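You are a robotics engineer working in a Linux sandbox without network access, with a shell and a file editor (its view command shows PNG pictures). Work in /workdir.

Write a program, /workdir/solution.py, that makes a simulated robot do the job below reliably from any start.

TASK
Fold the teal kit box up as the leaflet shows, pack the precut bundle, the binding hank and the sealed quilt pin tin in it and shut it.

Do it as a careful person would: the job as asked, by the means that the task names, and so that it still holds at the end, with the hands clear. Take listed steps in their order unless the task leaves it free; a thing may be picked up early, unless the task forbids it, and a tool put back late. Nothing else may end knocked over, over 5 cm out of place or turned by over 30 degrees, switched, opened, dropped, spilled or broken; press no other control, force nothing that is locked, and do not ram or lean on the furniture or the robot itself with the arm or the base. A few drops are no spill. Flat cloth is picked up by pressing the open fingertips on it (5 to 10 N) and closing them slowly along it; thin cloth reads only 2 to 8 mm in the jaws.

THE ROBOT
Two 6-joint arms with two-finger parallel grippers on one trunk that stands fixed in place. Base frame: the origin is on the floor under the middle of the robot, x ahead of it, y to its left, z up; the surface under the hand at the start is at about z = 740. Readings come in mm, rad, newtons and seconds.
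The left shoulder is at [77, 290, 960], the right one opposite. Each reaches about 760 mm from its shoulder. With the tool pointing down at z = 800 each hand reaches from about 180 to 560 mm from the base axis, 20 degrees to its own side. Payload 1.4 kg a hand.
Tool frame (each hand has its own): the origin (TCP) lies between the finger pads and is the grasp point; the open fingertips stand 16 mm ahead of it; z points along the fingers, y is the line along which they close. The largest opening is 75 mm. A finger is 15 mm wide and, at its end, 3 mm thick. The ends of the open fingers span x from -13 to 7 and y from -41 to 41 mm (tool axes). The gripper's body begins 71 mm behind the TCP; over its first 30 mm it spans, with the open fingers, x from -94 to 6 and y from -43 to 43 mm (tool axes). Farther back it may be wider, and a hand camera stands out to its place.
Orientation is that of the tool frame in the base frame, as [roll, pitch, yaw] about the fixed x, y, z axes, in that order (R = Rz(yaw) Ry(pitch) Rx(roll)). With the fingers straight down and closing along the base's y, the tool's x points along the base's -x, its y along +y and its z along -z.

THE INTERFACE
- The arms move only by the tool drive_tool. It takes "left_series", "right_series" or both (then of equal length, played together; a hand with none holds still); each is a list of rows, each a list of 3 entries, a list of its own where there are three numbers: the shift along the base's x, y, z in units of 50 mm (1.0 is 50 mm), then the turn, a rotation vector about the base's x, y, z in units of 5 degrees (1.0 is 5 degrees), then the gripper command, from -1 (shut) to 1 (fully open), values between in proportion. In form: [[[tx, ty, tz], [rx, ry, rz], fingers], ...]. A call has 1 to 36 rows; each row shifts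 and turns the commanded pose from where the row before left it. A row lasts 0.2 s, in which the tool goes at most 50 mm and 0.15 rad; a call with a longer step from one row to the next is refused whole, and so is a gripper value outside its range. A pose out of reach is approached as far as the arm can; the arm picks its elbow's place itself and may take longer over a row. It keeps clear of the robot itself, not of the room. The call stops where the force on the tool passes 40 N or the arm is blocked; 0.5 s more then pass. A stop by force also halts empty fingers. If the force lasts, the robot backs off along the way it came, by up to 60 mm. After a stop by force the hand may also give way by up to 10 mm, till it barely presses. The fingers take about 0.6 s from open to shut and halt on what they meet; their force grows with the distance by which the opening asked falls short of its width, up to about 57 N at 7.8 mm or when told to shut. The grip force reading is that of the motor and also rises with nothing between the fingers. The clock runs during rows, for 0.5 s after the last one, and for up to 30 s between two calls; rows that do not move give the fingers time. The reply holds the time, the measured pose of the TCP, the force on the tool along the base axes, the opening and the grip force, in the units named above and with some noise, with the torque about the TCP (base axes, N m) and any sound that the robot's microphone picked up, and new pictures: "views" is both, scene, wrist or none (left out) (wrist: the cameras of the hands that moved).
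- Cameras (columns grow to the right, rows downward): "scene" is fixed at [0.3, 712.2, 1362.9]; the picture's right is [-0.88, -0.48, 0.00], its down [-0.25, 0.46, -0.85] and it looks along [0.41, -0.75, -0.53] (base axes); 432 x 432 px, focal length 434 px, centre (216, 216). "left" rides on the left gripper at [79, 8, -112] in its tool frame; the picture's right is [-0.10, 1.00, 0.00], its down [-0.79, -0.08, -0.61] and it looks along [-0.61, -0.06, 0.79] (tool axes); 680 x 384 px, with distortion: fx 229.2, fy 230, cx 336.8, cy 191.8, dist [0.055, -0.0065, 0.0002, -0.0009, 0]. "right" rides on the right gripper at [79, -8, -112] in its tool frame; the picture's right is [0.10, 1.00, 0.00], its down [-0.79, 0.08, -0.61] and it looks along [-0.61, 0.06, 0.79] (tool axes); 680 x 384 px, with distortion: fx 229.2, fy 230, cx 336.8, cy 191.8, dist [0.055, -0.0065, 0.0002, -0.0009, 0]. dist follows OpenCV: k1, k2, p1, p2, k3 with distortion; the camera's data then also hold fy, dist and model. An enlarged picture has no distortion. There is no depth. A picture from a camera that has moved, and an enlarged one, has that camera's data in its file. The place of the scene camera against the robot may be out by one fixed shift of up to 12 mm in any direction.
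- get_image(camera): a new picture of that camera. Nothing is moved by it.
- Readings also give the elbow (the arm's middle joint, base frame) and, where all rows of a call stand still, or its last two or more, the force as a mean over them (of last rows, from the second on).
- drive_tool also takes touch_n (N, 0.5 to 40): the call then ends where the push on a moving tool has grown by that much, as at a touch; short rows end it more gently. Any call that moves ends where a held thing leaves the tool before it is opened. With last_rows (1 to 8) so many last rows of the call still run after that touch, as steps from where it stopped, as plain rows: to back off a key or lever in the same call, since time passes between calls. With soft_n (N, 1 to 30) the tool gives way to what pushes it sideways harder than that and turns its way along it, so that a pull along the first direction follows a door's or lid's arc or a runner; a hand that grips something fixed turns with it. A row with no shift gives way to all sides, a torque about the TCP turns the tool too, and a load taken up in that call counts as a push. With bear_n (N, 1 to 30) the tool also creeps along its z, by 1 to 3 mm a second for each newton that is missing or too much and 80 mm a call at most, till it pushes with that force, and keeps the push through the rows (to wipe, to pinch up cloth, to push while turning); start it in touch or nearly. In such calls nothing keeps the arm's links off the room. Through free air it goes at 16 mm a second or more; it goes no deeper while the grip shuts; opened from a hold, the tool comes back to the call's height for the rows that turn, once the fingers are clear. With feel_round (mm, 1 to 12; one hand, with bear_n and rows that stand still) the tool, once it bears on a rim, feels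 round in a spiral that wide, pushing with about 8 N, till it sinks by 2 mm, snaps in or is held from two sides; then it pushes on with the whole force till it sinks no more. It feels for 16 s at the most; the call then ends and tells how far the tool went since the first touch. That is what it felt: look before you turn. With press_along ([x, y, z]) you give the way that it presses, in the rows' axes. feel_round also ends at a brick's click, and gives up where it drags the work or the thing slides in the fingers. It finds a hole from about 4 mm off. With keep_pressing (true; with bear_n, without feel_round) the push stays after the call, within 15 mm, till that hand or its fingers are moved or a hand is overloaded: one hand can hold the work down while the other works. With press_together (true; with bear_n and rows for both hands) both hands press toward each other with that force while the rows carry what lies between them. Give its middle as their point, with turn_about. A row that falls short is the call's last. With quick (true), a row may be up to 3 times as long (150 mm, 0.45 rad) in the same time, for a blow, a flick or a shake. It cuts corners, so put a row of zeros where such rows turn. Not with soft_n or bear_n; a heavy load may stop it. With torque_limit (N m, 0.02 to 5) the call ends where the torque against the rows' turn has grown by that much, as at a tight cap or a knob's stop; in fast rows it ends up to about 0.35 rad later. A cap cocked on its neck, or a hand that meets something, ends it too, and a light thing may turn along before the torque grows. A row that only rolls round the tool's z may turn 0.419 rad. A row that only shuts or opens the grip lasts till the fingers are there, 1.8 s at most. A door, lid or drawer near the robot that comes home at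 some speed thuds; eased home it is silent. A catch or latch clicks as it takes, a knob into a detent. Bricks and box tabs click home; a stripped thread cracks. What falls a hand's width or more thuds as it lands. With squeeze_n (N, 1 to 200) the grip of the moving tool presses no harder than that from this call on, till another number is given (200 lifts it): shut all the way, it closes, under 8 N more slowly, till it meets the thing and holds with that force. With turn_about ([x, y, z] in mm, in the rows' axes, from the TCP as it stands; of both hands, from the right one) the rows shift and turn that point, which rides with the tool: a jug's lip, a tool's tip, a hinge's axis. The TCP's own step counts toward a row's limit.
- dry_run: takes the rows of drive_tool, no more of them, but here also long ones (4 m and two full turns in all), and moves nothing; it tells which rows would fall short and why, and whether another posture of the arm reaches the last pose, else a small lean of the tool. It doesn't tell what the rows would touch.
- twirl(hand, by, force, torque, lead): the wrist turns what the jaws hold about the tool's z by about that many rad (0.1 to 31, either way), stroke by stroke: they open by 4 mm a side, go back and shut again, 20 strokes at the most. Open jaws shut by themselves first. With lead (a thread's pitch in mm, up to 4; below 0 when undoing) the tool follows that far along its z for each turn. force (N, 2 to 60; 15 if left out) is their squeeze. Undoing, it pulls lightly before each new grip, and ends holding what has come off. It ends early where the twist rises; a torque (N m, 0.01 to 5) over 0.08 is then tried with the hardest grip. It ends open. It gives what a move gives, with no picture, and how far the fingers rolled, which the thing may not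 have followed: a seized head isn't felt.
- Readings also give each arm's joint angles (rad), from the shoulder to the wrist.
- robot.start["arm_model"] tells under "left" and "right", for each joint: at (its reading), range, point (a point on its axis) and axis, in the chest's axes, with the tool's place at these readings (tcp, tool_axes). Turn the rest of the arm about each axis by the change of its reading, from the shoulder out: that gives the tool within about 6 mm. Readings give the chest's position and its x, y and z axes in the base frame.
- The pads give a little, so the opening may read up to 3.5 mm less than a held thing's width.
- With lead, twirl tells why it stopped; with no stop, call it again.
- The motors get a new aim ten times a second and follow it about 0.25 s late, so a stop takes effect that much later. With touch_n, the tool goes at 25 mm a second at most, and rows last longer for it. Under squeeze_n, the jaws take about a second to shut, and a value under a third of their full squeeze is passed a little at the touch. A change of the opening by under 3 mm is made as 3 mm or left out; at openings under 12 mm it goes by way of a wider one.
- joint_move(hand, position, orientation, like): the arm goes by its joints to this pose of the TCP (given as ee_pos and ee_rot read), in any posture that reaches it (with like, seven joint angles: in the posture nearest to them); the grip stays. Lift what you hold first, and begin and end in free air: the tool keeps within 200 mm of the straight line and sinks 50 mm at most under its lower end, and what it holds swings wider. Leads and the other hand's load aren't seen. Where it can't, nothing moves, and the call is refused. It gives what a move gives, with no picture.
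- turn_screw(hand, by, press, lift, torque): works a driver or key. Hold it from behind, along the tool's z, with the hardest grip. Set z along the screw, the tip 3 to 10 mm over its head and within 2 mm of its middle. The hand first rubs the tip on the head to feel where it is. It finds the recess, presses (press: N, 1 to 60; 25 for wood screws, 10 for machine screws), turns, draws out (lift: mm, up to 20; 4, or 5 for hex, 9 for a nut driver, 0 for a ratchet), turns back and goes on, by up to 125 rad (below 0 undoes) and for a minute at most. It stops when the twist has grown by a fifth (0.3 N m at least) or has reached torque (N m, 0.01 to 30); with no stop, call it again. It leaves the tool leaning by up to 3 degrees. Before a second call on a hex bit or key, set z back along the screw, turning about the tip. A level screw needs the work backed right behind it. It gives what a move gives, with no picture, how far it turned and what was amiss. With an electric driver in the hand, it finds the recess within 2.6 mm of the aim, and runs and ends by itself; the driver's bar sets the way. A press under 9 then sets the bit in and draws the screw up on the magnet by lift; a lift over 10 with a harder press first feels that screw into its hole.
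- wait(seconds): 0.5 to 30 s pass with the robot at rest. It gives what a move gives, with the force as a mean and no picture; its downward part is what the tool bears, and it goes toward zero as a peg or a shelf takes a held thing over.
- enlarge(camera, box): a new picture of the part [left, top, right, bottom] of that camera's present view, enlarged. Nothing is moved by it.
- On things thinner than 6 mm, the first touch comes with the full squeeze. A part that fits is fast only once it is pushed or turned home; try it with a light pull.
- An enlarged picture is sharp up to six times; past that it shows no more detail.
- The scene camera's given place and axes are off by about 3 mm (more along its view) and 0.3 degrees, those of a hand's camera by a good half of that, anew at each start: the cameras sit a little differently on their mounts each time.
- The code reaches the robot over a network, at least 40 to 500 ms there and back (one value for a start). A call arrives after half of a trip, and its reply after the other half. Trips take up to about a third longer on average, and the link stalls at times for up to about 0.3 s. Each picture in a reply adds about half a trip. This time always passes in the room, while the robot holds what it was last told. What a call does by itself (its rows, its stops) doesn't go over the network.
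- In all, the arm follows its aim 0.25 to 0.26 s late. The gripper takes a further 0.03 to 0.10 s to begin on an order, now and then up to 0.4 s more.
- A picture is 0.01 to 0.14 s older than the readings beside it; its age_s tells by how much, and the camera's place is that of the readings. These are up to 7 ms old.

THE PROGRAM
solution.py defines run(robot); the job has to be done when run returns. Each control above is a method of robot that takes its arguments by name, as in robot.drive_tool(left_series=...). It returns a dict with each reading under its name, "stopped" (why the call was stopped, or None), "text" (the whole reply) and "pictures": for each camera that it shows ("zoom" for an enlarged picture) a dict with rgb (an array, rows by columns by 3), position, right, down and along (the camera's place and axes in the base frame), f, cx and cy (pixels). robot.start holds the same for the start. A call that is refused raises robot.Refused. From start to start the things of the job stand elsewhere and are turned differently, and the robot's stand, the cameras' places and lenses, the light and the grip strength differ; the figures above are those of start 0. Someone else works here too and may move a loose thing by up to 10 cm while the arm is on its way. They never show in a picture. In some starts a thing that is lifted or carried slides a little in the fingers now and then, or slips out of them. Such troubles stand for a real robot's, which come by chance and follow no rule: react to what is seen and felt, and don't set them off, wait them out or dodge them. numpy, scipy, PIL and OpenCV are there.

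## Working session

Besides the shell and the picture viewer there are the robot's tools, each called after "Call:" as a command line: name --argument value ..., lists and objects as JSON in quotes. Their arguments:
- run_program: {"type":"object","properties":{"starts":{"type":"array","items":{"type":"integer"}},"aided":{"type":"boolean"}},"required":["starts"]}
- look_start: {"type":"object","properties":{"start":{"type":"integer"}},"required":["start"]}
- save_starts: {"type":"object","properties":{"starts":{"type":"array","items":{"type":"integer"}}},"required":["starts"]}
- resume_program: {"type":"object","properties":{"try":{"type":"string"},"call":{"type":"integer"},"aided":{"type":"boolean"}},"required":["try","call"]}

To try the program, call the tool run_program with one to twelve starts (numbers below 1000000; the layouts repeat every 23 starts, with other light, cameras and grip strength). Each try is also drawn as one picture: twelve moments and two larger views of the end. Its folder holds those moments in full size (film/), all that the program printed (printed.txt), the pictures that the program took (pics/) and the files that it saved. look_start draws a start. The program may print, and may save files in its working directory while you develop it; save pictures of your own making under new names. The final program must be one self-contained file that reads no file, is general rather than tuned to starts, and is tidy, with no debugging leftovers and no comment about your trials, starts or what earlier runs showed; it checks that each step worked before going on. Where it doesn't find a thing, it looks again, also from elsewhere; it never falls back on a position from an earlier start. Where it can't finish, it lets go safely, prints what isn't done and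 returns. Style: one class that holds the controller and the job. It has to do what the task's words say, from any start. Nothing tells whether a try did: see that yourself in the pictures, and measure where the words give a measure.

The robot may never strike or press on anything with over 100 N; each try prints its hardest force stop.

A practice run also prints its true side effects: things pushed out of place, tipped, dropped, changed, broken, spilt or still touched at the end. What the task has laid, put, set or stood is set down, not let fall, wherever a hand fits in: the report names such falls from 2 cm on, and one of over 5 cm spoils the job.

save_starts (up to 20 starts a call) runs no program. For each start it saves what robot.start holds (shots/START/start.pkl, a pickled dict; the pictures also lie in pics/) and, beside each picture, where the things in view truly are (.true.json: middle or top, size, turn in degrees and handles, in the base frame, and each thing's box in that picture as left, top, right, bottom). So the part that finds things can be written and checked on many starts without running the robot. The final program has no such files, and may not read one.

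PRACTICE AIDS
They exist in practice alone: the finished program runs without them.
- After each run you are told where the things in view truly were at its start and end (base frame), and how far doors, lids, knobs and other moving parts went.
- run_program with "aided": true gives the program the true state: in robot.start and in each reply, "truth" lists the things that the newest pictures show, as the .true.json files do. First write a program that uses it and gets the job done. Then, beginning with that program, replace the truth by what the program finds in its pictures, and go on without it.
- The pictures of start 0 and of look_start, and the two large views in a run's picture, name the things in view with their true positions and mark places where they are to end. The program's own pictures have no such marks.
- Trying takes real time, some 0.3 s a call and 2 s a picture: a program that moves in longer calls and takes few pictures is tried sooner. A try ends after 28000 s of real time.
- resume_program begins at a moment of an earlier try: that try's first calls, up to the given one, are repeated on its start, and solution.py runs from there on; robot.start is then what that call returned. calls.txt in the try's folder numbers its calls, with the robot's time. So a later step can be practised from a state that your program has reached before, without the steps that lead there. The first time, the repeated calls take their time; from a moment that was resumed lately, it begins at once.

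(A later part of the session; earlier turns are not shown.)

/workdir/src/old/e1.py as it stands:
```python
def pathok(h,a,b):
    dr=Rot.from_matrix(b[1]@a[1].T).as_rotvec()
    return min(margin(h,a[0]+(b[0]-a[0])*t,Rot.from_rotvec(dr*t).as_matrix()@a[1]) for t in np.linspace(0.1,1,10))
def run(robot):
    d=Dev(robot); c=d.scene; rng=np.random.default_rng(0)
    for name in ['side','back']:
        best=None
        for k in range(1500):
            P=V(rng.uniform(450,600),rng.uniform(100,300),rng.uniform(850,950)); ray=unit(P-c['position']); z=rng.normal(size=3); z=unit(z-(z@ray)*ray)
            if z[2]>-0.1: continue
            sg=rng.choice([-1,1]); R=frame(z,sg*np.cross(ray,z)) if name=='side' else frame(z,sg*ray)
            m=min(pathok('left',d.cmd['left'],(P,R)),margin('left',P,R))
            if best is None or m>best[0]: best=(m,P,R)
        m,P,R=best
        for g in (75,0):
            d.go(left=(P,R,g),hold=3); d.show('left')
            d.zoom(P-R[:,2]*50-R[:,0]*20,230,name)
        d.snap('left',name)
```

```bash
cd /workdir && ls -la . src runs tmp | head -120
```

```text
.:
total 88
drwxr-xr-x  9 agent agent  4096 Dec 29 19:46 .
drwxr-xr-x 22 root  root   4096 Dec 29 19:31 ..
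drwxr-xr-x  2 agent agent  4096 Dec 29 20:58 __pycache__
-rwxr-xr-x  1 agent agent   220 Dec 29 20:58 mk.sh
-rw-r--r--  1 agent agent   621 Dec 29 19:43 mont.py
drwxr-xr-x  2 agent agent  4096 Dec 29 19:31 pics
drwxr-xr-x 20 agent agent  4096 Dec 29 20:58 runs
drwxr-xr-x 25 agent agent  4096 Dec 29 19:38 shots
-rw-r--r--  1 agent agent 39435 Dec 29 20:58 solution.py
drwxr-xr-x  3 agent agent  4096 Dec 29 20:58 src
drwxr-xr-x  3 agent agent  4096 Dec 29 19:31 start0
drwxr-xr-x  2 agent agent  4096 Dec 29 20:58 tmp

runs:
total 80
drwxr-xr-x 20 agent agent 4096 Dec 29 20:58 .
drwxr-xr-x  9 agent agent 4096 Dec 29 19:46 ..
drwxr-xr-x  4 agent agent 4096 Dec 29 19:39 003_start6
drwxr-xr-x  4 agent agent 4096 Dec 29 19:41 004_start5
drwxr-xr-x  4 agent agent 4096 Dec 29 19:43 005_start13
drwxr-xr-x  4 agent agent 4096 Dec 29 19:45 006_start13
drwxr-xr-x  4 agent agent 4096 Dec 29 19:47 007_start18
drwxr-xr-x  4 agent agent 4096 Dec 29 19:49 008_start19
drwxr-xr-x  4 agent agent 4096 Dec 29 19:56 009_start13
drwxr-xr-x  4 agent agent 4096 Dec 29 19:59 010_start19
drwxr-xr-x  4 agent agent 4096 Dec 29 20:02 011_start19
drwxr-xr-x  4 agent agent 4096 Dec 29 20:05 012_start19
drwxr-xr-x  4 agent agent 4096 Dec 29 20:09 013_start19
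drwxr-xr-x  4 agent agent 4096 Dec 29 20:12 014_start19
drwxr-xr-x  4 agent agent 4096 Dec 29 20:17 015_start19
drwxr-xr-x  4 agent agent 4096 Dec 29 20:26 016_start19
drwxr-xr-x  3 agent agent 4096 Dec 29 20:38 017_start19
drwxr-xr-x  4 agent agent 4096 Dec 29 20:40 018_start19
drwxr-xr-x  4 agent agent 4096 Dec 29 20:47 019_start19
drwxr-xr-x  4 agent agent 4096 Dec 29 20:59 020_start19

src:
total 88
drwxr-xr-x 3 agent agent  4096 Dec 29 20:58 .
drwxr-xr-x 9 agent agent  4096 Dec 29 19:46 ..
-rw-r--r-- 1 agent agent  3995 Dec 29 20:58 a_head.py
-rw-r--r-- 1 agent agent 17488 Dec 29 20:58 b_arm.py
-rw-r--r-- 1 agent agent  6320 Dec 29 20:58 c_fold.py
-rw-r--r-- 1 agent agent  3114 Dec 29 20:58 dev.py
-rw-r--r-- 1 agent agent   225 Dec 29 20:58 e1.py
-rw-r--r-- 1 agent agent  6010 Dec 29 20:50 geo.py
-rw-r--r-- 1 agent agent  6634 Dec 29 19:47 lib0.py
-rw-r--r-- 1 agent agent  9167 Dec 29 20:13 lib1.py
-rw-r--r-- 1 agent agent  2429 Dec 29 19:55 model0.py
drwxr-xr-x 2 agent agent  4096 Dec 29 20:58 old
-rw-r--r-- 1 agent agent  1959 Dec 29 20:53 opt.py

tmp:
total 11652
drwxr-xr-x 2 agent agent    4096 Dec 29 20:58 .
drwxr-xr-x 9 agent agent    4096 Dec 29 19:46 ..
-rw-r--r-- 1 agent agent   31017 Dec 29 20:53 a.png
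-rw-r--r-- 1 agent agent    2349 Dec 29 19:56 cal.py
-rw-r--r-- 1 agent agent    1248 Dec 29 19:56 err.py
-rw-r--r-- 1 agent agent     758 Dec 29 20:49 g1.py
-rw-r--r-- 1 agent agent     488 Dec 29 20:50 g2.py
-rw-r--r-- 1 agent agent    1965 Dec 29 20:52 g3.py
-rw-r--r-- 1 agent agent     599 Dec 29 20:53 g4.py
-rw-r--r-- 1 agent agent    1681 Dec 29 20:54 g5.py
-rw-r--r-- 1 agent agent    1542 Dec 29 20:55 g6.py
-rw-r--r-- 1 agent agent    1154 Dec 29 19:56 id.py
-rw-r--r-- 1 agent agent    1176 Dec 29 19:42 kin0.py
-rw-r--r-- 1 agent agent    1180 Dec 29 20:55 o1.txt
-rw-r--r-- 1 agent agent     840 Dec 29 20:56 o2.txt
-rw-r--r-- 1 agent agent     754 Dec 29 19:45 ov.py
-rw-r--r-- 1 agent agent 5216528 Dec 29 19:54 rect.npy
-rw-r--r-- 1 agent agent     834 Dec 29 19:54 rect.py
-rw-r--r-- 1 agent agent 3395776 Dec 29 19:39 scenes0.png
-rw-r--r-- 1 agent agent 3191002 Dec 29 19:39 scenes1.png
-rw-r--r-- 1 agent agent    8284 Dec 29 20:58 state_cal19.txt
-rw-r--r-- 1 agent agent     987 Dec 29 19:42 top.py
-rw-r--r-- 1 agent agent     723 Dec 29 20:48 top2.py
```

```bash
cd /workdir && cat src/a_head.py src/b_arm.py
```

```text
"""Folds the teal kit box, packs the bundle, the hank and the tin in it and shuts it.

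Lengths are in mm and forces in N. The box frame lies on the table under the middle of the base panel,
with x along the width of the box (to the right, seen from its front) and y toward the lid.
"""
from collections import namedtuple

import cv2
import numpy as np
from scipy.optimize import least_squares
from scipy.spatial.transform import Rotation

TABLE = 740.0
UP = np.array([0.0, 0.0, 1.0])
SIDE = {'left': 1, 'right': -1}
OTHER = {'left': 'right', 'right': 'left'}
TIP = np.array([0.0, 0.0, 16.0])
DOWN = np.diag([-1.0, 1.0, -1.0])
LIMITS = np.array([[-2.583, 3.019], [-1.535, 2.059], [0.035, 3.054], [-1.535, 1.535], [0.035, 3.106], [-2.059, 2.059]])
JOINT_STIFFNESS = np.array([80, 80, 80, 10, 10, 10]) * 1000.0
JOINT_LAG = np.array([0.006, 0.022, 0.015, 0.010, 0.013, 0.011])
CREASE_STIFFNESS = 0.025  # N mm per degree and per mm of crease

Aim = namedtuple('Aim', 'tip axes gap force')
Panel = namedtuple('Panel', 'parent hinge axis outline')


class Setback(Exception):
    """A step did not go as planned."""


def vec(*values):
    return np.array(values, float)


def unit(v):
    return np.asarray(v, float) / np.linalg.norm(v)


def turn(axis, angle):
    """Rotation matrices about x (0), y (1) or z (2); the angle may be an array."""
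    c, s = np.cos(angle), np.sin(angle)
    i, j = (axis + 1) % 3, (axis + 2) % 3
    out = np.zeros(np.shape(angle) + (3, 3))
    out[..., axis, axis] = 1
    out[..., i, i] = out[..., j, j] = c
    out[..., j, i], out[..., i, j] = s, -s
    return out


def spin(rotation_vector):
    return Rotation.from_rotvec(rotation_vector).as_matrix()


def twist(axes, reference):
    """The rotation vector that takes reference to axes."""
    return Rotation.from_matrix(axes @ reference.T).as_rotvec()


def wrap(degrees, period=360):
    return (degrees + period / 2) % period - period / 2


def leaning(heading, lean, roll=0):
    """Tool axes: the fingers point toward heading, lean degrees off plumb; at roll 0 the camera trails."""
    return turn(2, np.radians(heading)) @ turn(1, -np.radians(lean)) @ turn(2, np.radians(roll)) @ DOWN


def die_cut():
    """The panels of the blank, each with its crease and its outline (anticlockwise) as it lies flat."""
    def both(half):
        return np.array(half + [(-x, y) for x, y in half[::-1]])

    def flipped(outline, sx, sy=1):
        return (np.array(outline) * (sx, sy))[::sx * sy]

    ear = [(95, 61.8), (145.3, 61.8), (149.3, 66.2), (149.3, 99), (124.3, 112.7), (95, 114.7)]
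    wing = [(87, 119.5), (97.5, 121.7), (107.5, 129), (120.5, 145), (135.7, 167.5), (135.7, 207), (87, 224)]
    outer = [(98.2, -59), (104, -60.3), (156.4, -60.3), (156.4, 60.3), (104, 60.3), (98.2, 59)]
    top = [(156.4, -56), (163.1, -56), (163.1, 56), (156.4, 56)]
    inner = [(163.1, -56), (219, -53.3), (219, 53.3), (163.1, 56)]
    panels = {
        'base': Panel(None, None, None, both([(98.2, -59), (98.2, 59)])),
        'front': Panel('base', (0, -59), (-1, 0),
                       both([(4, -107.3), (8.6, -110.6), (10.5, -116.5), (95.5, -116.5), (95.5, -59)])),
        'back': Panel('base', (0, 59), (1, 0), both([(95.3, 59), (95.3, 117.2)])),
        'lid': Panel('back', (0, 117.2), (1, 0), both([(87.3, 117.2), (87.3, 231.7)])),
        'tuck': Panel('lid', (0, 231.7), (1, 0),
                      both([(82.5, 231.7), (82.5, 261), (80.8, 269.4), (76, 276.6), (69, 281.3), (60.5, 283)]))}
    for side, sx in (('left', -1), ('right', 1)):
        for name, parent, x, outline, sy in (
                ('front ear', 'front', 95, ear, -1), ('back ear', 'back', 95, ear, 1), ('wing', 'lid', 87, wing, 1),
                ('outer', 'base', 98.2, outer, 1), ('top', f'{side} outer', 156.4, top, 1),
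                ('inner', f'{side} top', 163.1, inner, 1)):
            panels[f'{side} {name}'] = Panel(parent, (sx * x, 0), (0, -sx), flipped(outline, sx, sy))
    return panels


PANELS = die_cut()


class KitBoxPacker:
    def __init__(self, robot):
        self.robot = robot
        self.reading = robot.start
        self.command = {hand: self.joints(hand) for hand in SIDE}
        self.target = {hand: self.joints(hand) for hand in SIDE}
        self.gap = {hand: self.reading[hand + '_gripper_width'] for hand in SIDE}
        self.force = {hand: np.zeros(3) for hand in SIDE}
        self.lag = {hand: np.array([-JOINT_LAG, JOINT_LAG]) for hand in SIDE}
        self.lead = {hand: np.zeros(6) for hand in SIDE}
        self.bias = {hand: np.zeros(12) for hand in SIDE}
        self.box = None
        self.fold = {name: 0.0 for name in PANELS if name != 'base'}
        self.random = np.random.default_rng(0)

    # ---------------------------------------------------------------- kinematics

    @staticmethod
    def chain(hand, q):
        """Joint places, joint axes, TCP and tool axes of the nominal arm; q may be a stack."""
        s = SIDE[hand]
        q = np.moveaxis(np.asarray(q), -1, 0)
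        frame = turn(2, -s * q[0])
        place = vec(60, 300 * s, 960) + 0 * frame[..., 0]
        places, axes = [place], [-s * frame[..., 2]]
        for link, axis, sign, angle in (((20, 0, 0), 1, 1, q[1] - np.pi / 2), ((264, 0, 0), 1, 1, q[2] - np.pi / 2),
                                        ((60, 0, -245), 1, 1, q[3]), ((0, 0, -74), 0, s, q[4] - np.pi / 2),
                                        ((0, 0, 0), 2, s, q[5])):
            place = place + frame @ link
            places.append(place)
            axes.append(sign * frame[..., axis])
            frame = frame @ turn(axis, sign * angle)
        return np.stack(places, -2), np.stack(axes, -2), place + frame @ (-44.1, 0, -166.3), frame @ DOWN

    def forward(self, hand, q, bias=None):
        """Where the fingertips truly are at these joint readings, and the tool axes."""
        bias = self.bias[hand] if bias is None else bias
        _, _, tcp, axes = self.chain(hand, q + bias[:6])
        return tcp + bias[6:9] + axes @ (TIP + bias[9:]), axes

    def inverse(self, hand, tip, axes):
        """The joint readings for a fingertip pose, or None where the arm does not reach it."""
        s, bias = SIDE[hand], self.bias[hand]
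        wrist = tip - bias[6:9] - axes @ (TIP + bias[9:] + (44.1, 0, 166.3)) - (60, 300 * s, 960)
        heading = np.arctan2(wrist[1], wrist[0])
        m = turn(2, -heading) @ axes @ DOWN
        pitch = np.arctan2(m[0, 2], m[2, 2])
        out, up = np.hypot(*wrist[:2]) - 20 + 74 * np.sin(pitch), wrist[2] + 74 * np.cos(pitch)
        upper, fore = 264, np.hypot(60, 245)
        bend = (out ** 2 + up ** 2 - upper ** 2 - fore ** 2) / (2 * upper * fore)
        if abs(bend) > 0.995:
            return None
        bend = np.arccos(bend)
        shoulder = np.pi / 2 - np.arctan2(up, out) - np.arctan2(fore * np.sin(bend), upper + fore * np.cos(bend))
        elbow = np.pi / 2 + bend - np.arctan2(245, 60)
        q = vec(-s * heading, shoulder, elbow, pitch - shoulder - elbow + np.pi,
                np.pi / 2 - s * np.arcsin(np.clip(m[1, 2], -1, 1)), s * np.arctan2(m[1, 0], m[1, 1])) - bias[:6]
        return q if self.joint_room(q) > 0.03 else None

    @staticmethod
    def joint_room(q):
        return -1 if q is None else min((q - LIMITS[:, 0]).min(), (LIMITS[:, 1] - q).min())

    def reach(self, hand, aim):
        q = self.inverse(hand, aim.tip, aim.axes)
        if q is None:
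            raise Setback(f'the {hand} hand does not reach {aim.tip.round()}')
        return q

    def jacobian(self, hand, q):
        places, axes, tcp, tool = self.chain(hand, q + self.bias[hand][:6])
        return np.cross(axes, tcp + tool @ TIP - places)

    def compliance(self, hand):
        """How far the fingertips give way, in mm per N."""
        jacobian = self.jacobian(hand, self.target[hand])
        return jacobian.T @ (jacobian / JOINT_STIFFNESS[:, None])

    def joints(self, hand):
        return np.delete(np.array(self.reading[hand + '_joint angles'], float), 2)

    def tip(self, hand):
        return self.forward(hand, self.joints(hand))[0]

    def aimed(self, hand, shift=0.0, **changes):
        """The present aim of a hand, shifted or otherwise changed."""
        tip, axes = self.forward(hand, self.target[hand])
        return Aim(tip + shift, axes, self.gap[hand], self.force[hand])._replace(**changes)

    # ---------------------------------------------------------------- motion

    def call(self, tool, **arguments):
        reply = getattr(self.robot, tool)(**arguments)
        if 'left_joint angles' in reply:
            self.reading = reply
        return reply

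    def motor_aims(self, hand, path, free):
        """Joint commands for a path of (joints, gap, force), leading by the joints' friction and by the force."""
        def loaded(q, force):
            return q + self.jacobian(hand, q) @ force / JOINT_STIFFNESS if force.any() else q

        start = self.joints(hand) if free else loaded(self.target[hand], self.force[hand])
        wanted = np.array([start] + [loaded(q, force) for q, _, force in path])
        commands, heading = wanted[1:].copy(), np.zeros(6, int)
        if free:
            self.lead[hand] = np.clip(self.command[hand] - start, *self.lag[hand])
        for j in range(6):
            way = np.sign(np.diff(wanted[:, j]))
            cuts = [0] + [i for i in range(1, len(way)) if way[i] != way[i - 1]] + [len(way)]
            for a, b in zip(cuts, cuts[1:]):
                run = wanted[b, j] - wanted[a, j]
                if abs(run) > (0.0015 if j < 3 else 0.003):
                    heading[j] = np.sign(run)
                    self.lead[hand][j] = self.lag[hand][int(run > 0), j]
                commands[a:b, j] += self.lead[hand][j]
        return np.clip(commands, LIMITS[:, 0] + 0.005, LIMITS[:, 1] - 0.005), heading

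    def play(self, paths, free=False, **options):
        """Drives paths of (joints, gap, force) of equal length; free moves also teach the joints' friction."""
        plans = {hand: self.motor_aims(hand, path, free) for hand, path in paths.items()}
        rows, states = {hand: [] for hand in paths}, {hand: [] for hand in paths}
        now = {hand: self.command[hand] for hand in paths}
        for i in range(len(next(iter(paths.values())))):
            ends = {hand: self.chain(hand, np.array([now[hand], plans[hand][0][i]]))[2:] for hand in paths}
            parts = 1 + int(max(max(np.linalg.norm(p[1] - p[0]) / 45, np.linalg.norm(twist(r[1], r[0])) / 0.135)
                                for p, r in ends.values()))
            for hand, path in paths.items():
                steps = np.linspace(now[hand], plans[hand][0][i], parts + 1)
                _, _, tcp, axes = self.chain(hand, steps)
                for k in range(parts):
                    rows[hand].append([((tcp[k + 1] - tcp[k]) / 50).tolist(),
                                       (np.degrees(twist(axes[k + 1], axes[k])) / 5).tolist(),
                                       float(np.clip(path[i][1] / 37.5 - 1, -1, 1))])
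                    states[hand].append((steps[k + 1], *path[i]))
                now[hand] = steps[-1]
        count = len(next(iter(rows.values())))
        for a in range(0, count, 36):
            reply = self.call('drive_tool', **{f'{hand}_series': rows[hand][a:a + 36] for hand in rows}, **options)
            for hand in rows:
                self.command[hand], self.target[hand], self.gap[hand], self.force[hand] = states[hand][:a + 36][-1]
            if reply['stopped'] or 'out of reach' in reply['text']:
                self.resume_after_stop(rows)
                raise Setback(f'a move was cut short ({reply["stopped"] or "out of reach"})')
        if free:
            for hand, (_, heading) in plans.items():
                trail = self.command[hand] - self.joints(hand)
                for j in np.flatnonzero(heading):
                    lag = self.lag[hand][(heading[j] + 1) // 2]
                    lag[j] += 0.5 * np.clip(trail[j] - lag[j], -0.012, 0.012)

    def resume_after_stop(self, hands):
        for hand in hands:
            self.command[hand], self.target[hand] = self.joints(hand), self.joints(hand)
            self.force[hand], self.lead[hand] = np.zeros(3), np.zeros(6)

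    def move(self, speed=80, free=False, **ways):
        """Straight moves through the aims given for either hand or both; other arguments go to drive_tool."""
        options = {key: ways.pop(key) for key in list(ways) if key not in SIDE}
        ways = {hand: [self.aimed(hand)] + (way if isinstance(way, list) else [way]) for hand, way in ways.items()}
        paths = {hand: [] for hand in ways}
        for k in range(len(next(iter(ways.values()))) - 1):
            legs = {hand: (way[k], way[k + 1], twist(way[k + 1].axes, way[k].axes)) for hand, way in ways.items()}
            count = 1 + int(max(max(np.linalg.norm(b.tip - a.tip) / (0.2 * speed), np.linalg.norm(swing) / 0.1,
                                    np.linalg.norm(b.force - a.force) / 4) for a, b, swing in legs.values()))
            for hand, (a, b, swing) in legs.items():
                for t in np.arange(1, count + 1) / count:
                    q = self.reach(hand, a._replace(tip=a.tip + t * (b.tip - a.tip), axes=spin(t * swing) @ a.axes))
                    paths[hand].append((q, a.gap + t * (b.gap - a.gap), a.force + t * (b.force - a.force)))
        self.play(paths, free, **options)

    def settle(self, hand, within=1.2):
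        """Takes out what is left of the lag of a hand that is in free air."""
        for _ in range(2):
            if np.linalg.norm(self.tip(hand) - self.aimed(hand).tip) > within:
                self.move(free=True, **{hand: self.aimed(hand)})

    def push_along(self, hand, stations, most=8.0, speed=50, within=2.5):
        """Follows aims that each carry an expected force, and adds force along it where the hand falls behind."""
        extra = 0.0
        for leg in [stations[k:k + 2] for k in range(0, len(stations), 2)] + [stations[-1:]] * 3:
            self.move(speed, **{hand: [aim._replace(force=aim.force + extra * unit(aim.force)) for aim in leg]})
            way = unit(leg[-1].force)
            short = (leg[-1].tip - self.tip(hand)) @ way
            if leg[-1] is stations[-1] and abs(short) < within:
                break
            extra = np.clip(extra + short / (way @ self.compliance(hand) @ way), -0.9 * np.linalg.norm(leg[-1].force), most)
        return short

    # ---------------------------------------------------------------- the box and the room

    def box_frame(self, box=None):
        x, y, yaw = self.box if box is None else box
        return vec(x, y, TABLE), turn(2, np.radians(yaw))

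    def panel_frames(self, folds=None):
        """For each panel the rotation and shift that take its flat outline to its place in the box frame."""
        angles, frames = self.fold | (folds or {}), {'base': (np.eye(3), np.zeros(3))}
        for name, panel in list(PANELS.items())[1:]:
            about = int(panel.axis[0] == 0)
            swing, hinge = turn(about, panel.axis[about] * np.radians(angles[name])), vec(*panel.hinge, 1.5)
            axes, shift = frames[panel.parent]
            frames[name] = axes @ swing, axes @ (hinge - swing @ hinge) + shift
        return frames

    def on_panel(self, name, point, folds=None):
        """A point of the flat blank, and the inner face's normal there, in the box frame."""
        axes, shift = self.panel_frames(folds)[name]
        return axes @ point + shift, axes[:, 2]

    def aim(self, point, axes, gap=0.0, force=(0, 0, 0)):
        """An aim given in the box frame."""
        origin, frame = self.box_frame()
        return Aim(origin + frame @ point, frame @ axes, gap, frame @ np.array(force, float))

    def in_box(self, point):
        origin, frame = self.box_frame()
        return (point - origin) @ frame

    def spheres(self, hand, q, gap):
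        """Spheres that cover a hand and its arm, for a stack of joint readings: centres and radii."""
        cover = [(x, y, -91, 22) for x in (-82, -48, -15) for y in (-25, 0, 25)]
        cover += [(-44, 0, -125, 32), (-44, 0, -160, 32), (-44, 0, -195, 34), (79, 0, -128, 23)]
        cover += [(x, 0, -135, 14) for x in (0, 25, 50)]
        for x, z, radius in ((0, -4, 5), (-4, -15, 9), (-2, -30, 8), (-20, -28, 8), (-2, -46, 10), (-22, -46, 12),
                             (-42, -46, 8), (-3, -63, 12), (-30, -64, 12), (-58, -62, 10), (-78, -66, 8), (-96, -70, 8)):
            cover += [(x, s * (gap / 2 + radius / 2), z, radius) for s in (1, -1)]
        cover = np.array(cover, float)
        tip, axes = self.forward(hand, q)
        places = self.chain(hand, q + self.bias[hand][:6])[0]
        along = np.linspace(0, 1, 7)[:, None]
        links = [places[:, i, None] * (1 - along) + places[:, i + 1, None] * along for i in (1, 2, 3)]
        return (np.concatenate([tip[:, None] + cover[:, :3] @ np.swapaxes(axes, 1, 2)] + links, 1),
                np.r_[cover[:, 3], np.repeat([44, 38, 35], 7)])

    def clearances(self, hand, q, gap):
        """For a stack of joint readings, the room to the box, to the furniture and to the other arm."""
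        centres, radii = self.spheres(hand, q, gap)
        x, y, z = np.moveaxis(centres, -1, 0)
        stand = np.maximum(690 - x, z - 1100)
        pole = np.hypot(x, y) - 90
        platform = np.maximum(x - 170, z - 900)
        furniture = np.minimum.reduce([z - TABLE - 18, stand, pole, np.where(radii == 44, 99, platform)])
        card = np.full(x.shape, 200.0)
        if self.box is not None:
            local = self.in_box(centres)
            for name, (axes, shift) in self.panel_frames().items():
                outline = PANELS[name].outline
                flat = (local - shift) @ axes
                beyond = np.maximum(np.maximum(vec(*outline.min(0), 0) - flat, flat - vec(*outline.max(0), 3)), 0)
                card = np.minimum(card, np.linalg.norm(beyond, axis=-1))
        other, sizes = self.spheres(OTHER[hand], self.target[OTHER[hand]][None], self.gap[OTHER[hand]])
        squares = (centres ** 2).sum(-1)[..., None] + (other[0] ** 2).sum(-1) - 2 * centres @ other[0].T
        arm = (np.sqrt(np.maximum(squares, 0)) - sizes).min(-1) - 22
        return np.stack([(room - radii).min(1) for room in (card, furniture, arm)], 1)

    def route(self, hand, goal, gap):
        """The shortest of several joint paths to the goal that keeps clear of everything."""
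        start = self.target[hand]
        lever = vec(450, 450, 350, 260, 200, 130)
        ends = self.clearances(hand, np.array([start, goal]), gap) - 2

        def sampled(corners, step):
            return np.concatenate([np.linspace(a, b, 2 + int(np.linalg.norm((b - a) * lever) / step))[1:]
                                   for a, b in zip(corners, corners[1:])])

        def is_clear(corners):
            for step in (70, 14):
                q = sampled(corners, step)
                needs = [end + 0.1 * np.linalg.norm((q - at) * lever, axis=1)[:, None] for end, at in zip(ends, (start, goal))]
                if (self.clearances(hand, q, gap) < np.minimum(np.minimum(*needs), 14)).any():
                    return False
            return True

        def lifted(q):
            tip, axes = self.forward(hand, q)
            for back, up in ((0, 40), (50, 0), (30, 70), (90, 30), (50, 130)):
                raised = self.inverse(hand, tip - back * axes[:, 2] + up * UP, axes)
                if raised is not None:
                    yield [raised]

        if is_clear([start, goal]):
            return sampled([start, goal], 42)
        exits, entries, middles = [[], *lifted(start)], [[], *lifted(goal)], [[]]
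        for _ in range(4):
            options = [[start] + a + m + b + [goal] for a in exits for m in middles for b in entries]
            options.sort(key=lambda corners: np.linalg.norm(np.diff(corners, axis=0) * lever, axis=1).sum())
            for corners in options[:150]:
                if is_clear(corners):
                    return sampled(corners, 42)
            places = self.random.uniform((260, 80, 850), (460, 380, 1020), (8, 3)) * (1, SIDE[hand], 1)
            middles = [self.inverse(hand, place, self.natural(hand, place, self.random.uniform(10, 50))) for place in places]
            middles = [[q] for q in middles if q is not None]
        raise Setback(f'no clear way for the {hand} hand')

    def travel(self, hand, aim):
        """Goes to an aim in free air round whatever is in the way."""
        path = self.route(hand, self.reach(hand, aim), max(aim.gap, self.gap[hand]))
        self.play({hand: [(q, aim.gap, np.zeros(3)) for q in [*path, path[-1]]]}, free=True)

    @staticmethod
    def natural(hand, point, lean, roll=0):
        """Tool axes that point away from the hand's own shoulder."""
        return leaning(np.degrees(np.arctan2(point[1] - 300 * SIDE[hand], point[0] - 60)), lean, roll)

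    def park(self, hand):
        place = vec(330, 330 * SIDE[hand], 920)
        self.travel(hand, Aim(place, self.natural(hand, place, 15), 0.0, np.zeros(3)))

    def withdraw(self, hand, shift, **changes):
        """Lets the force go and moves off by a shift in the box frame."""
        here = self.tip(hand) - self.aimed(hand).tip
        slack = dict(force=np.zeros(3), **changes)
        self.move(**{hand: [self.aimed(hand, here, **slack), self.aimed(hand, here + self.box_frame()[1] @ shift, **slack)]})
```

```bash
cd /workdir && cat src/c_fold.py src/dev.py src/e1.py mk.sh mont.py; head -c 600 tmp/state_cal19.txt
```

```text
    # ---------------------------------------------------------------- handling the card

    def hold(self, hand, point, axes, gap=0.0, force=14.0):
        """Pins the blank to the table with the fingertips."""
        self.travel(hand, self.aim(vec(*point, 22), axes, gap))
        self.move(40, **{hand: [self.aim(vec(*point, 5), axes, gap), self.aim(vec(*point, 3), axes, gap, -force * UP)]})

    def drag(self, goal, grips):
        """Slides the blank to a goal pose under the fingertips of both hands, which stand at given points of it."""
        start, swing = self.box.copy(), wrap(goal[2] - self.box[2])
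        stages = [start + t * vec(*(goal - start)[:2], swing) for t in np.linspace(0, 1, 3 + int(abs(swing) / 8))]
        ways = {}
        for hand, (point, axes) in grips.items():
            ways[hand] = [Aim(origin + frame @ vec(*point, 3), frame @ axes, 0.0, -4 * UP)
                          for origin, frame in map(self.box_frame, stages)]
            self.travel(hand, self.aim(vec(*point, 22), axes))
        self.move(40, **{hand: [self.aimed(hand, -17 * UP), way[0]] for hand, way in ways.items()})
        offset = {hand: self.tip(hand) - way[0].tip for hand, way in ways.items()}
        pull = {hand: [2.0 * unit(b.tip - a.tip + 1e-6) for a, b in zip(way, way[1:])] for hand, way in ways.items()}
        self.move(70, **{hand: [aim._replace(force=aim.force + f) for aim, f in zip(way[1:], pull[hand])]
                         for hand, way in ways.items()})
        for _ in range(2):
            short = {hand: (way[-1].tip + offset[hand] - self.tip(hand)) * (1, 1, 0) for hand, way in ways.items()}
            if max(map(np.linalg.norm, short.values())) > 5:
                self.move(**{hand: self.aimed(hand, short[hand]) for hand in ways})
        self.move(**{hand: [self.aimed(hand, self.tip(hand) - self.aimed(hand).tip + up * UP, force=np.zeros(3))
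                            for up in (0, 35)] for hand in ways})
        self.box = stages[-1]

    def crease_force(self, name, angle, lever):
        """The force that holds a crease at an angle: card springs back by two fifths of its bend."""
        length = np.ptp(PANELS[name].outline @ PANELS[name].axis)
        return max(0.3, CREASE_STIFFNESS * length * min(angle - self.fold[name], 6.6 + 0.4 * angle) / lever)

    def lift_edge(self, hand, name, point, outward, folds, lean, squeeze):
        """Raises a flat flap by the friction of one finger pad on its edge, far enough to set its creases.

        lean is the tool's lean along that edge, as a direction times its tangent; the camera trails.
        """
        gap, outward, point = 40.0, vec(*outward, 0), vec(*point, 0)
        along = unit(vec(*lean, 0) - UP - 0.14 * outward)
        camera = unit(np.cross(outward, along))
        camera *= -np.sign(camera[:2] @ lean)
        axes = np.column_stack([camera, np.cross(along, camera), along])
        pad = axes[:, 1] * np.sign(axes[:, 1] @ outward) * gap / 2
        flat = {crease: 0.0 for crease in folds}
        edge = self.on_panel(name, point, flat)[0] * (1, 1, 0) - pad + 6 * abs(camera[2]) * UP
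        self.travel(hand, self.aim(edge + 9 * outward + 30 * UP, axes, gap))
        self.move(40, free=True, **{hand: self.aim(edge + 9 * outward + 8 * UP, axes, gap)})
        self.move(30, **{hand: self.aim(edge + 8 * outward, axes, gap, -5 * UP)})
        self.move(20, **{hand: self.aim(edge, axes, gap, -5 * UP - 5 * outward)})
        self.move(20, **{hand: self.aim(edge, axes, gap, -2 * UP - squeeze * outward)})
        self.note('edge', hand)
        root = next(iter(folds))
        crease = self.on_panel(root, vec(*PANELS[root].hinge, 1.5))[0]
        start, way = self.on_panel(name, point, flat)[0], []
        for t in np.linspace(0, 1, 8):
            place = self.on_panel(name, point, {key: t * angle for key, angle in folds.items()})[0]
            chord = (place - crease) @ outward * outward + (place[2] - crease[2]) * UP
            across = unit(chord @ outward * UP - chord[2] * outward)
            bend = self.crease_force(root, t * folds[root], np.linalg.norm(chord))
            way.append(self.aim(edge + place - start, axes, gap, bend * across - squeeze * unit(chord)))
        self.move(50, **{hand: way})
        self.note('lifted', hand)
        self.withdraw(hand, 25 * outward + 15 * UP)

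    def swing(self, hand, name, stations, folds=None):
        """Aims that push a panel round from its outside: (angle, point of the flat blank, tool axes) each."""
        way = []
        for angle, point, axes in stations:
            place, normal = self.on_panel(name, vec(*point, -3), (folds or {}) | {name: angle})
            lever = abs(np.cross(vec(*point, 0) - vec(*PANELS[name].hinge, 0), vec(*PANELS[name].axis, 0))[2])
            way.append(self.aim(place, axes, 0.0, self.crease_force(name, angle, lever) * normal))
        return way

    # ---------------------------------------------------------------- the folds

    def fold_back_wall(self, angle=150):
        self.hold('right', (-60, -2), leaning(112, 58, 90))
        self.look()
        if self.fold['back'] < 8:
            self.lift_edge('left', 'tuck', (-40, 283), (0, 1), {'back': 33, 'lid': 27, 'tuck': 9}, (0.55, 0), 2.5)
            self.look('left')
        stations = []
        for a in np.linspace(self.fold['back'], angle, 10):
            point = np.interp(a, (60, 110), (-85, -74)), np.interp(a, (60, 110), (117, 109))
            axes = leaning(np.interp(a, (35, 90), (4, -35)), np.interp(a, (90, 150), (60, 38)), 90)
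            stations.append((a, point, axes))
        way = self.swing('left', 'back', stations)
        first = self.in_box(way[0].tip) * (1, 1, 0) + 4 * UP
        self.travel('left', self.aim(first + (-75, 8, 35), stations[0][2]))
        self.move(50, free=True, left=self.aim(first + (-25, 2, 4), stations[0][2]))
        self.settle('left')
        self.move(30, left=self.aim(first, stations[0][2], 0, (1, 0, 0)))
        self.note('under', 'left')
        self.push_along('left', way[1:4])
        self.note('part', 'left')
        self.push_along('left', way[4:])
        self.note('over', 'left')
        self.move(80, left=[aim._replace(force=np.zeros(3)) for aim in way[:2:-1]])
        self.withdraw('left', (-50, 30, 20))
        self.look('left')


import pickle, base64, time
from PIL import Image
np.set_printoptions(precision=1, suppress=True, linewidth=200)
TRUE={'front wall':'front','back wall':'back','lid':'lid','tuck flap':'tuck'}
for s_ in SIDE:
    for a_,b_ in (('front ear','front ear'),('back ear','back ear'),('outer wall','outer'),('wall top','top'),('inner wall','inner'),('lid wing','wing')): TRUE[f'{s_} {a_}']=f'{s_} {b_}'
class Dev(KitBoxPacker):
    def __init__(s,robot):
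        KitBoxPacker.__init__(s,robot); s.calls=0; s.n=0; s.T={}; s.tfold=dict(s.fold); s.tbox=None; s.scene_cam=None
        if STATE:
            st=pickle.loads(base64.b64decode(STATE)); s.__dict__.update(st)
        else: s.scene_cam={k:v for k,v in robot.start['pictures']['scene'].items() if k!='rgb'}
        s.take(robot.start)
    def take(s,r):
        for t in r.get('truth') or []:
            n=t['name'].replace('teal kit box ',''); s.T[n]=t
            if n in TRUE: s.tfold[TRUE[n]]=t['now']
            if n=='teal kit box': s.tbox=vec(*t['centre'][:2],t['yaw'])
    def call(s,tool,**a):
        r=KitBoxPacker.call(s,tool,**a); s.calls+=1; s.take(r)
        extra=[l for l in r['text'].split('\n') if l and not l.startswith(('left_','right_','chest','clock','truth'))]
        if extra and tool=='drive_tool': print('  >>',extra)
        for cam,p in (r.get('pictures') or {}).items():
            s.n+=1; Image.fromarray(p['rgb']).save(f'p{s.n:03d}_{cam}.png')
            pickle.dump({'pic':p,'cam':cam,'q':{h:s.joints(h) for h in SIDE},'reading':{k:v for k,v in s.reading.items() if k not in('pictures','truth')},'bias':s.bias,'gap':dict(s.gap),'box':s.box,'fold':dict(s.fold),'tbox':s.tbox,'tfold':dict(s.tfold),'T':dict(s.T),'seen':[t['name'] for t in r.get('truth') or []]},open(f'p{s.n:03d}_{cam}.pkl','wb'))
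        return r
    def mark(s,name):
        st={k:v for k,v in s.__dict__.items() if k not in('robot','reading')}
        open(f'state_{name}.txt','w').write(base64.b64encode(pickle.dumps(st)).decode()); print('MARK',name,s.calls,'t=%.0f'%s.reading['clock'])
    def show(s,h,tag=''):
        a=s.aimed(h); B=s.box_frame()[1]; print(f"{tag} {h[0]} p={s.in_box(s.tip(h))} err={(s.tip(h)-a.tip)@B} F={a.force@B} w={s.reading[h+'_gripper_width']}")
    def angles(s,tag=''):
        print(tag,s.tbox,s.T['teal kit box'].get('tilt'),' '.join(f"{''.join(w[0] for w in n.split()) if ' ' in n else n}={v:.0f}" for n,v in s.tfold.items() if abs(v)>.5))
    def zoom(s,p=(0,20,50),size=380,tag=None):
        c=s.scene_cam; d=s.aim(vec(*p),DOWN).tip-c['position']; u=216+c['f']*vec(d@c['right'],d@c['down'])/(d@c['along']); k=int(size/2*c['f']/np.linalg.norm(d)); u=np.clip(u,k,432-k).astype(int)
        s.call('enlarge',camera='scene',box=[int(u[0]-k),int(u[1]-k),int(u[0]+k),int(u[1]+k)])
        if tag: s.angles(tag)
class Aided(Dev):
    def look(s,*hands,tag='look'):
        for h in hands: s.call('get_image',camera=h)
        s.call('get_image',camera='scene'); s.box=s.tbox.copy(); s.fold=dict(s.tfold); s.angles(tag)
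    def note(s,tag,hand=None):
        if hand: s.show(hand,tag)
        if ZOOM: s.zoom(tag=tag)
ZOOM=True
def run(robot):
    d=Aided(robot); d.look()
    d.drag(vec(430,-20,-45),{'left':((-130,0),leaning(50,20,0)),'right':((130,0),leaning(110,25,0))})
    d.park('left'); d.look(); d.mark('a')
    d.fold_back_wall(); d.mark('b')
#!/bin/bash
# mk.sh exp.py [statefile]
cd /workdir
{ cat src/[a-d]_*.py; if [ -n "$2" ]; then echo "STATE='$(cat $2)'"; else echo "STATE=None"; fi; cat src/dev.py $1; } > solution.py && python3 -m py_compile solution.py
import sys,glob
from PIL import Image, ImageDraw
# usage: mont.py cols width pattern...
cols=int(sys.argv[1]);w=int(sys.argv[2]);fs=[]
for p in sys.argv[3:]: fs+=sorted(glob.glob(p))
ims=[Image.open(f).convert('RGB') for f in fs]; ims=[i.resize((w,int(i.height*w/i.width)),Image.LANCZOS) for i in ims]
hs=[max(i.height for i in ims[k:k+cols]) for k in range(0,len(ims),cols)]
W=Image.new('RGB',(cols*w,sum(hs)))
for k,(f,i) in enumerate(zip(fs,ims)):
    ImageDraw.Draw(i).text((3,3),f.split('/')[-1][:-4],fill=(255,0,0),font_size=14); W.paste(i,((k%cols)*w,sum(hs[:k//cols])))
W.save('/workdir/tmp/a.png');print(W.size)
gASVOhgAAAAAAAB9lCiMBWNhbGxzlEsjjAFulEsQjAlzY2VuZV9jYW2UfZQojAhwb3NpdGlvbpSMFm51bXB5Ll9jb3JlLm11bHRpYXJyYXmUjAxfcmVjb25zdHJ1Y3SUk5SMBW51bXB5lIwHbmRhcnJheZSTlEsAhZRDAWKUh5RSlChLAUsDhZRoCYwFZHR5cGWUk5SMAmY4lImIh5RSlChLA4wBPJROTk5K/////0r/////SwB0lGKJQxhmZmZmZrZoQJqZmZmZ3Y5AAAAAAAAYmkCUdJRijAVyaWdodJRoCGgLSwCFlGgNh5RSlChLAUsDhZRoFYlDGK+UZYhjXe6/woanV8oy1L8AAAAAAAAAAJR0lGKMBGRvd26UaAhoC0sAhZRoDYeUUpQoSwFLA4WUaBWJQxhQ/Bhz1xLKv5qZmZmZmeM/4umVsgxx6L+UdJRijAVhbG9uZ5RoCGgLSwCFlGgNh5RSlChLAUsDhZRoFYlDGAwCK4cW2c4/b4EExY8x578OLbKd76fkv5R0lGKMAWaUR0CCjAAAAAAAjAJjeJRHQGsAAAAAAACMAmN5lEdAawAAAAAAAIwFYWdlX3OU
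```

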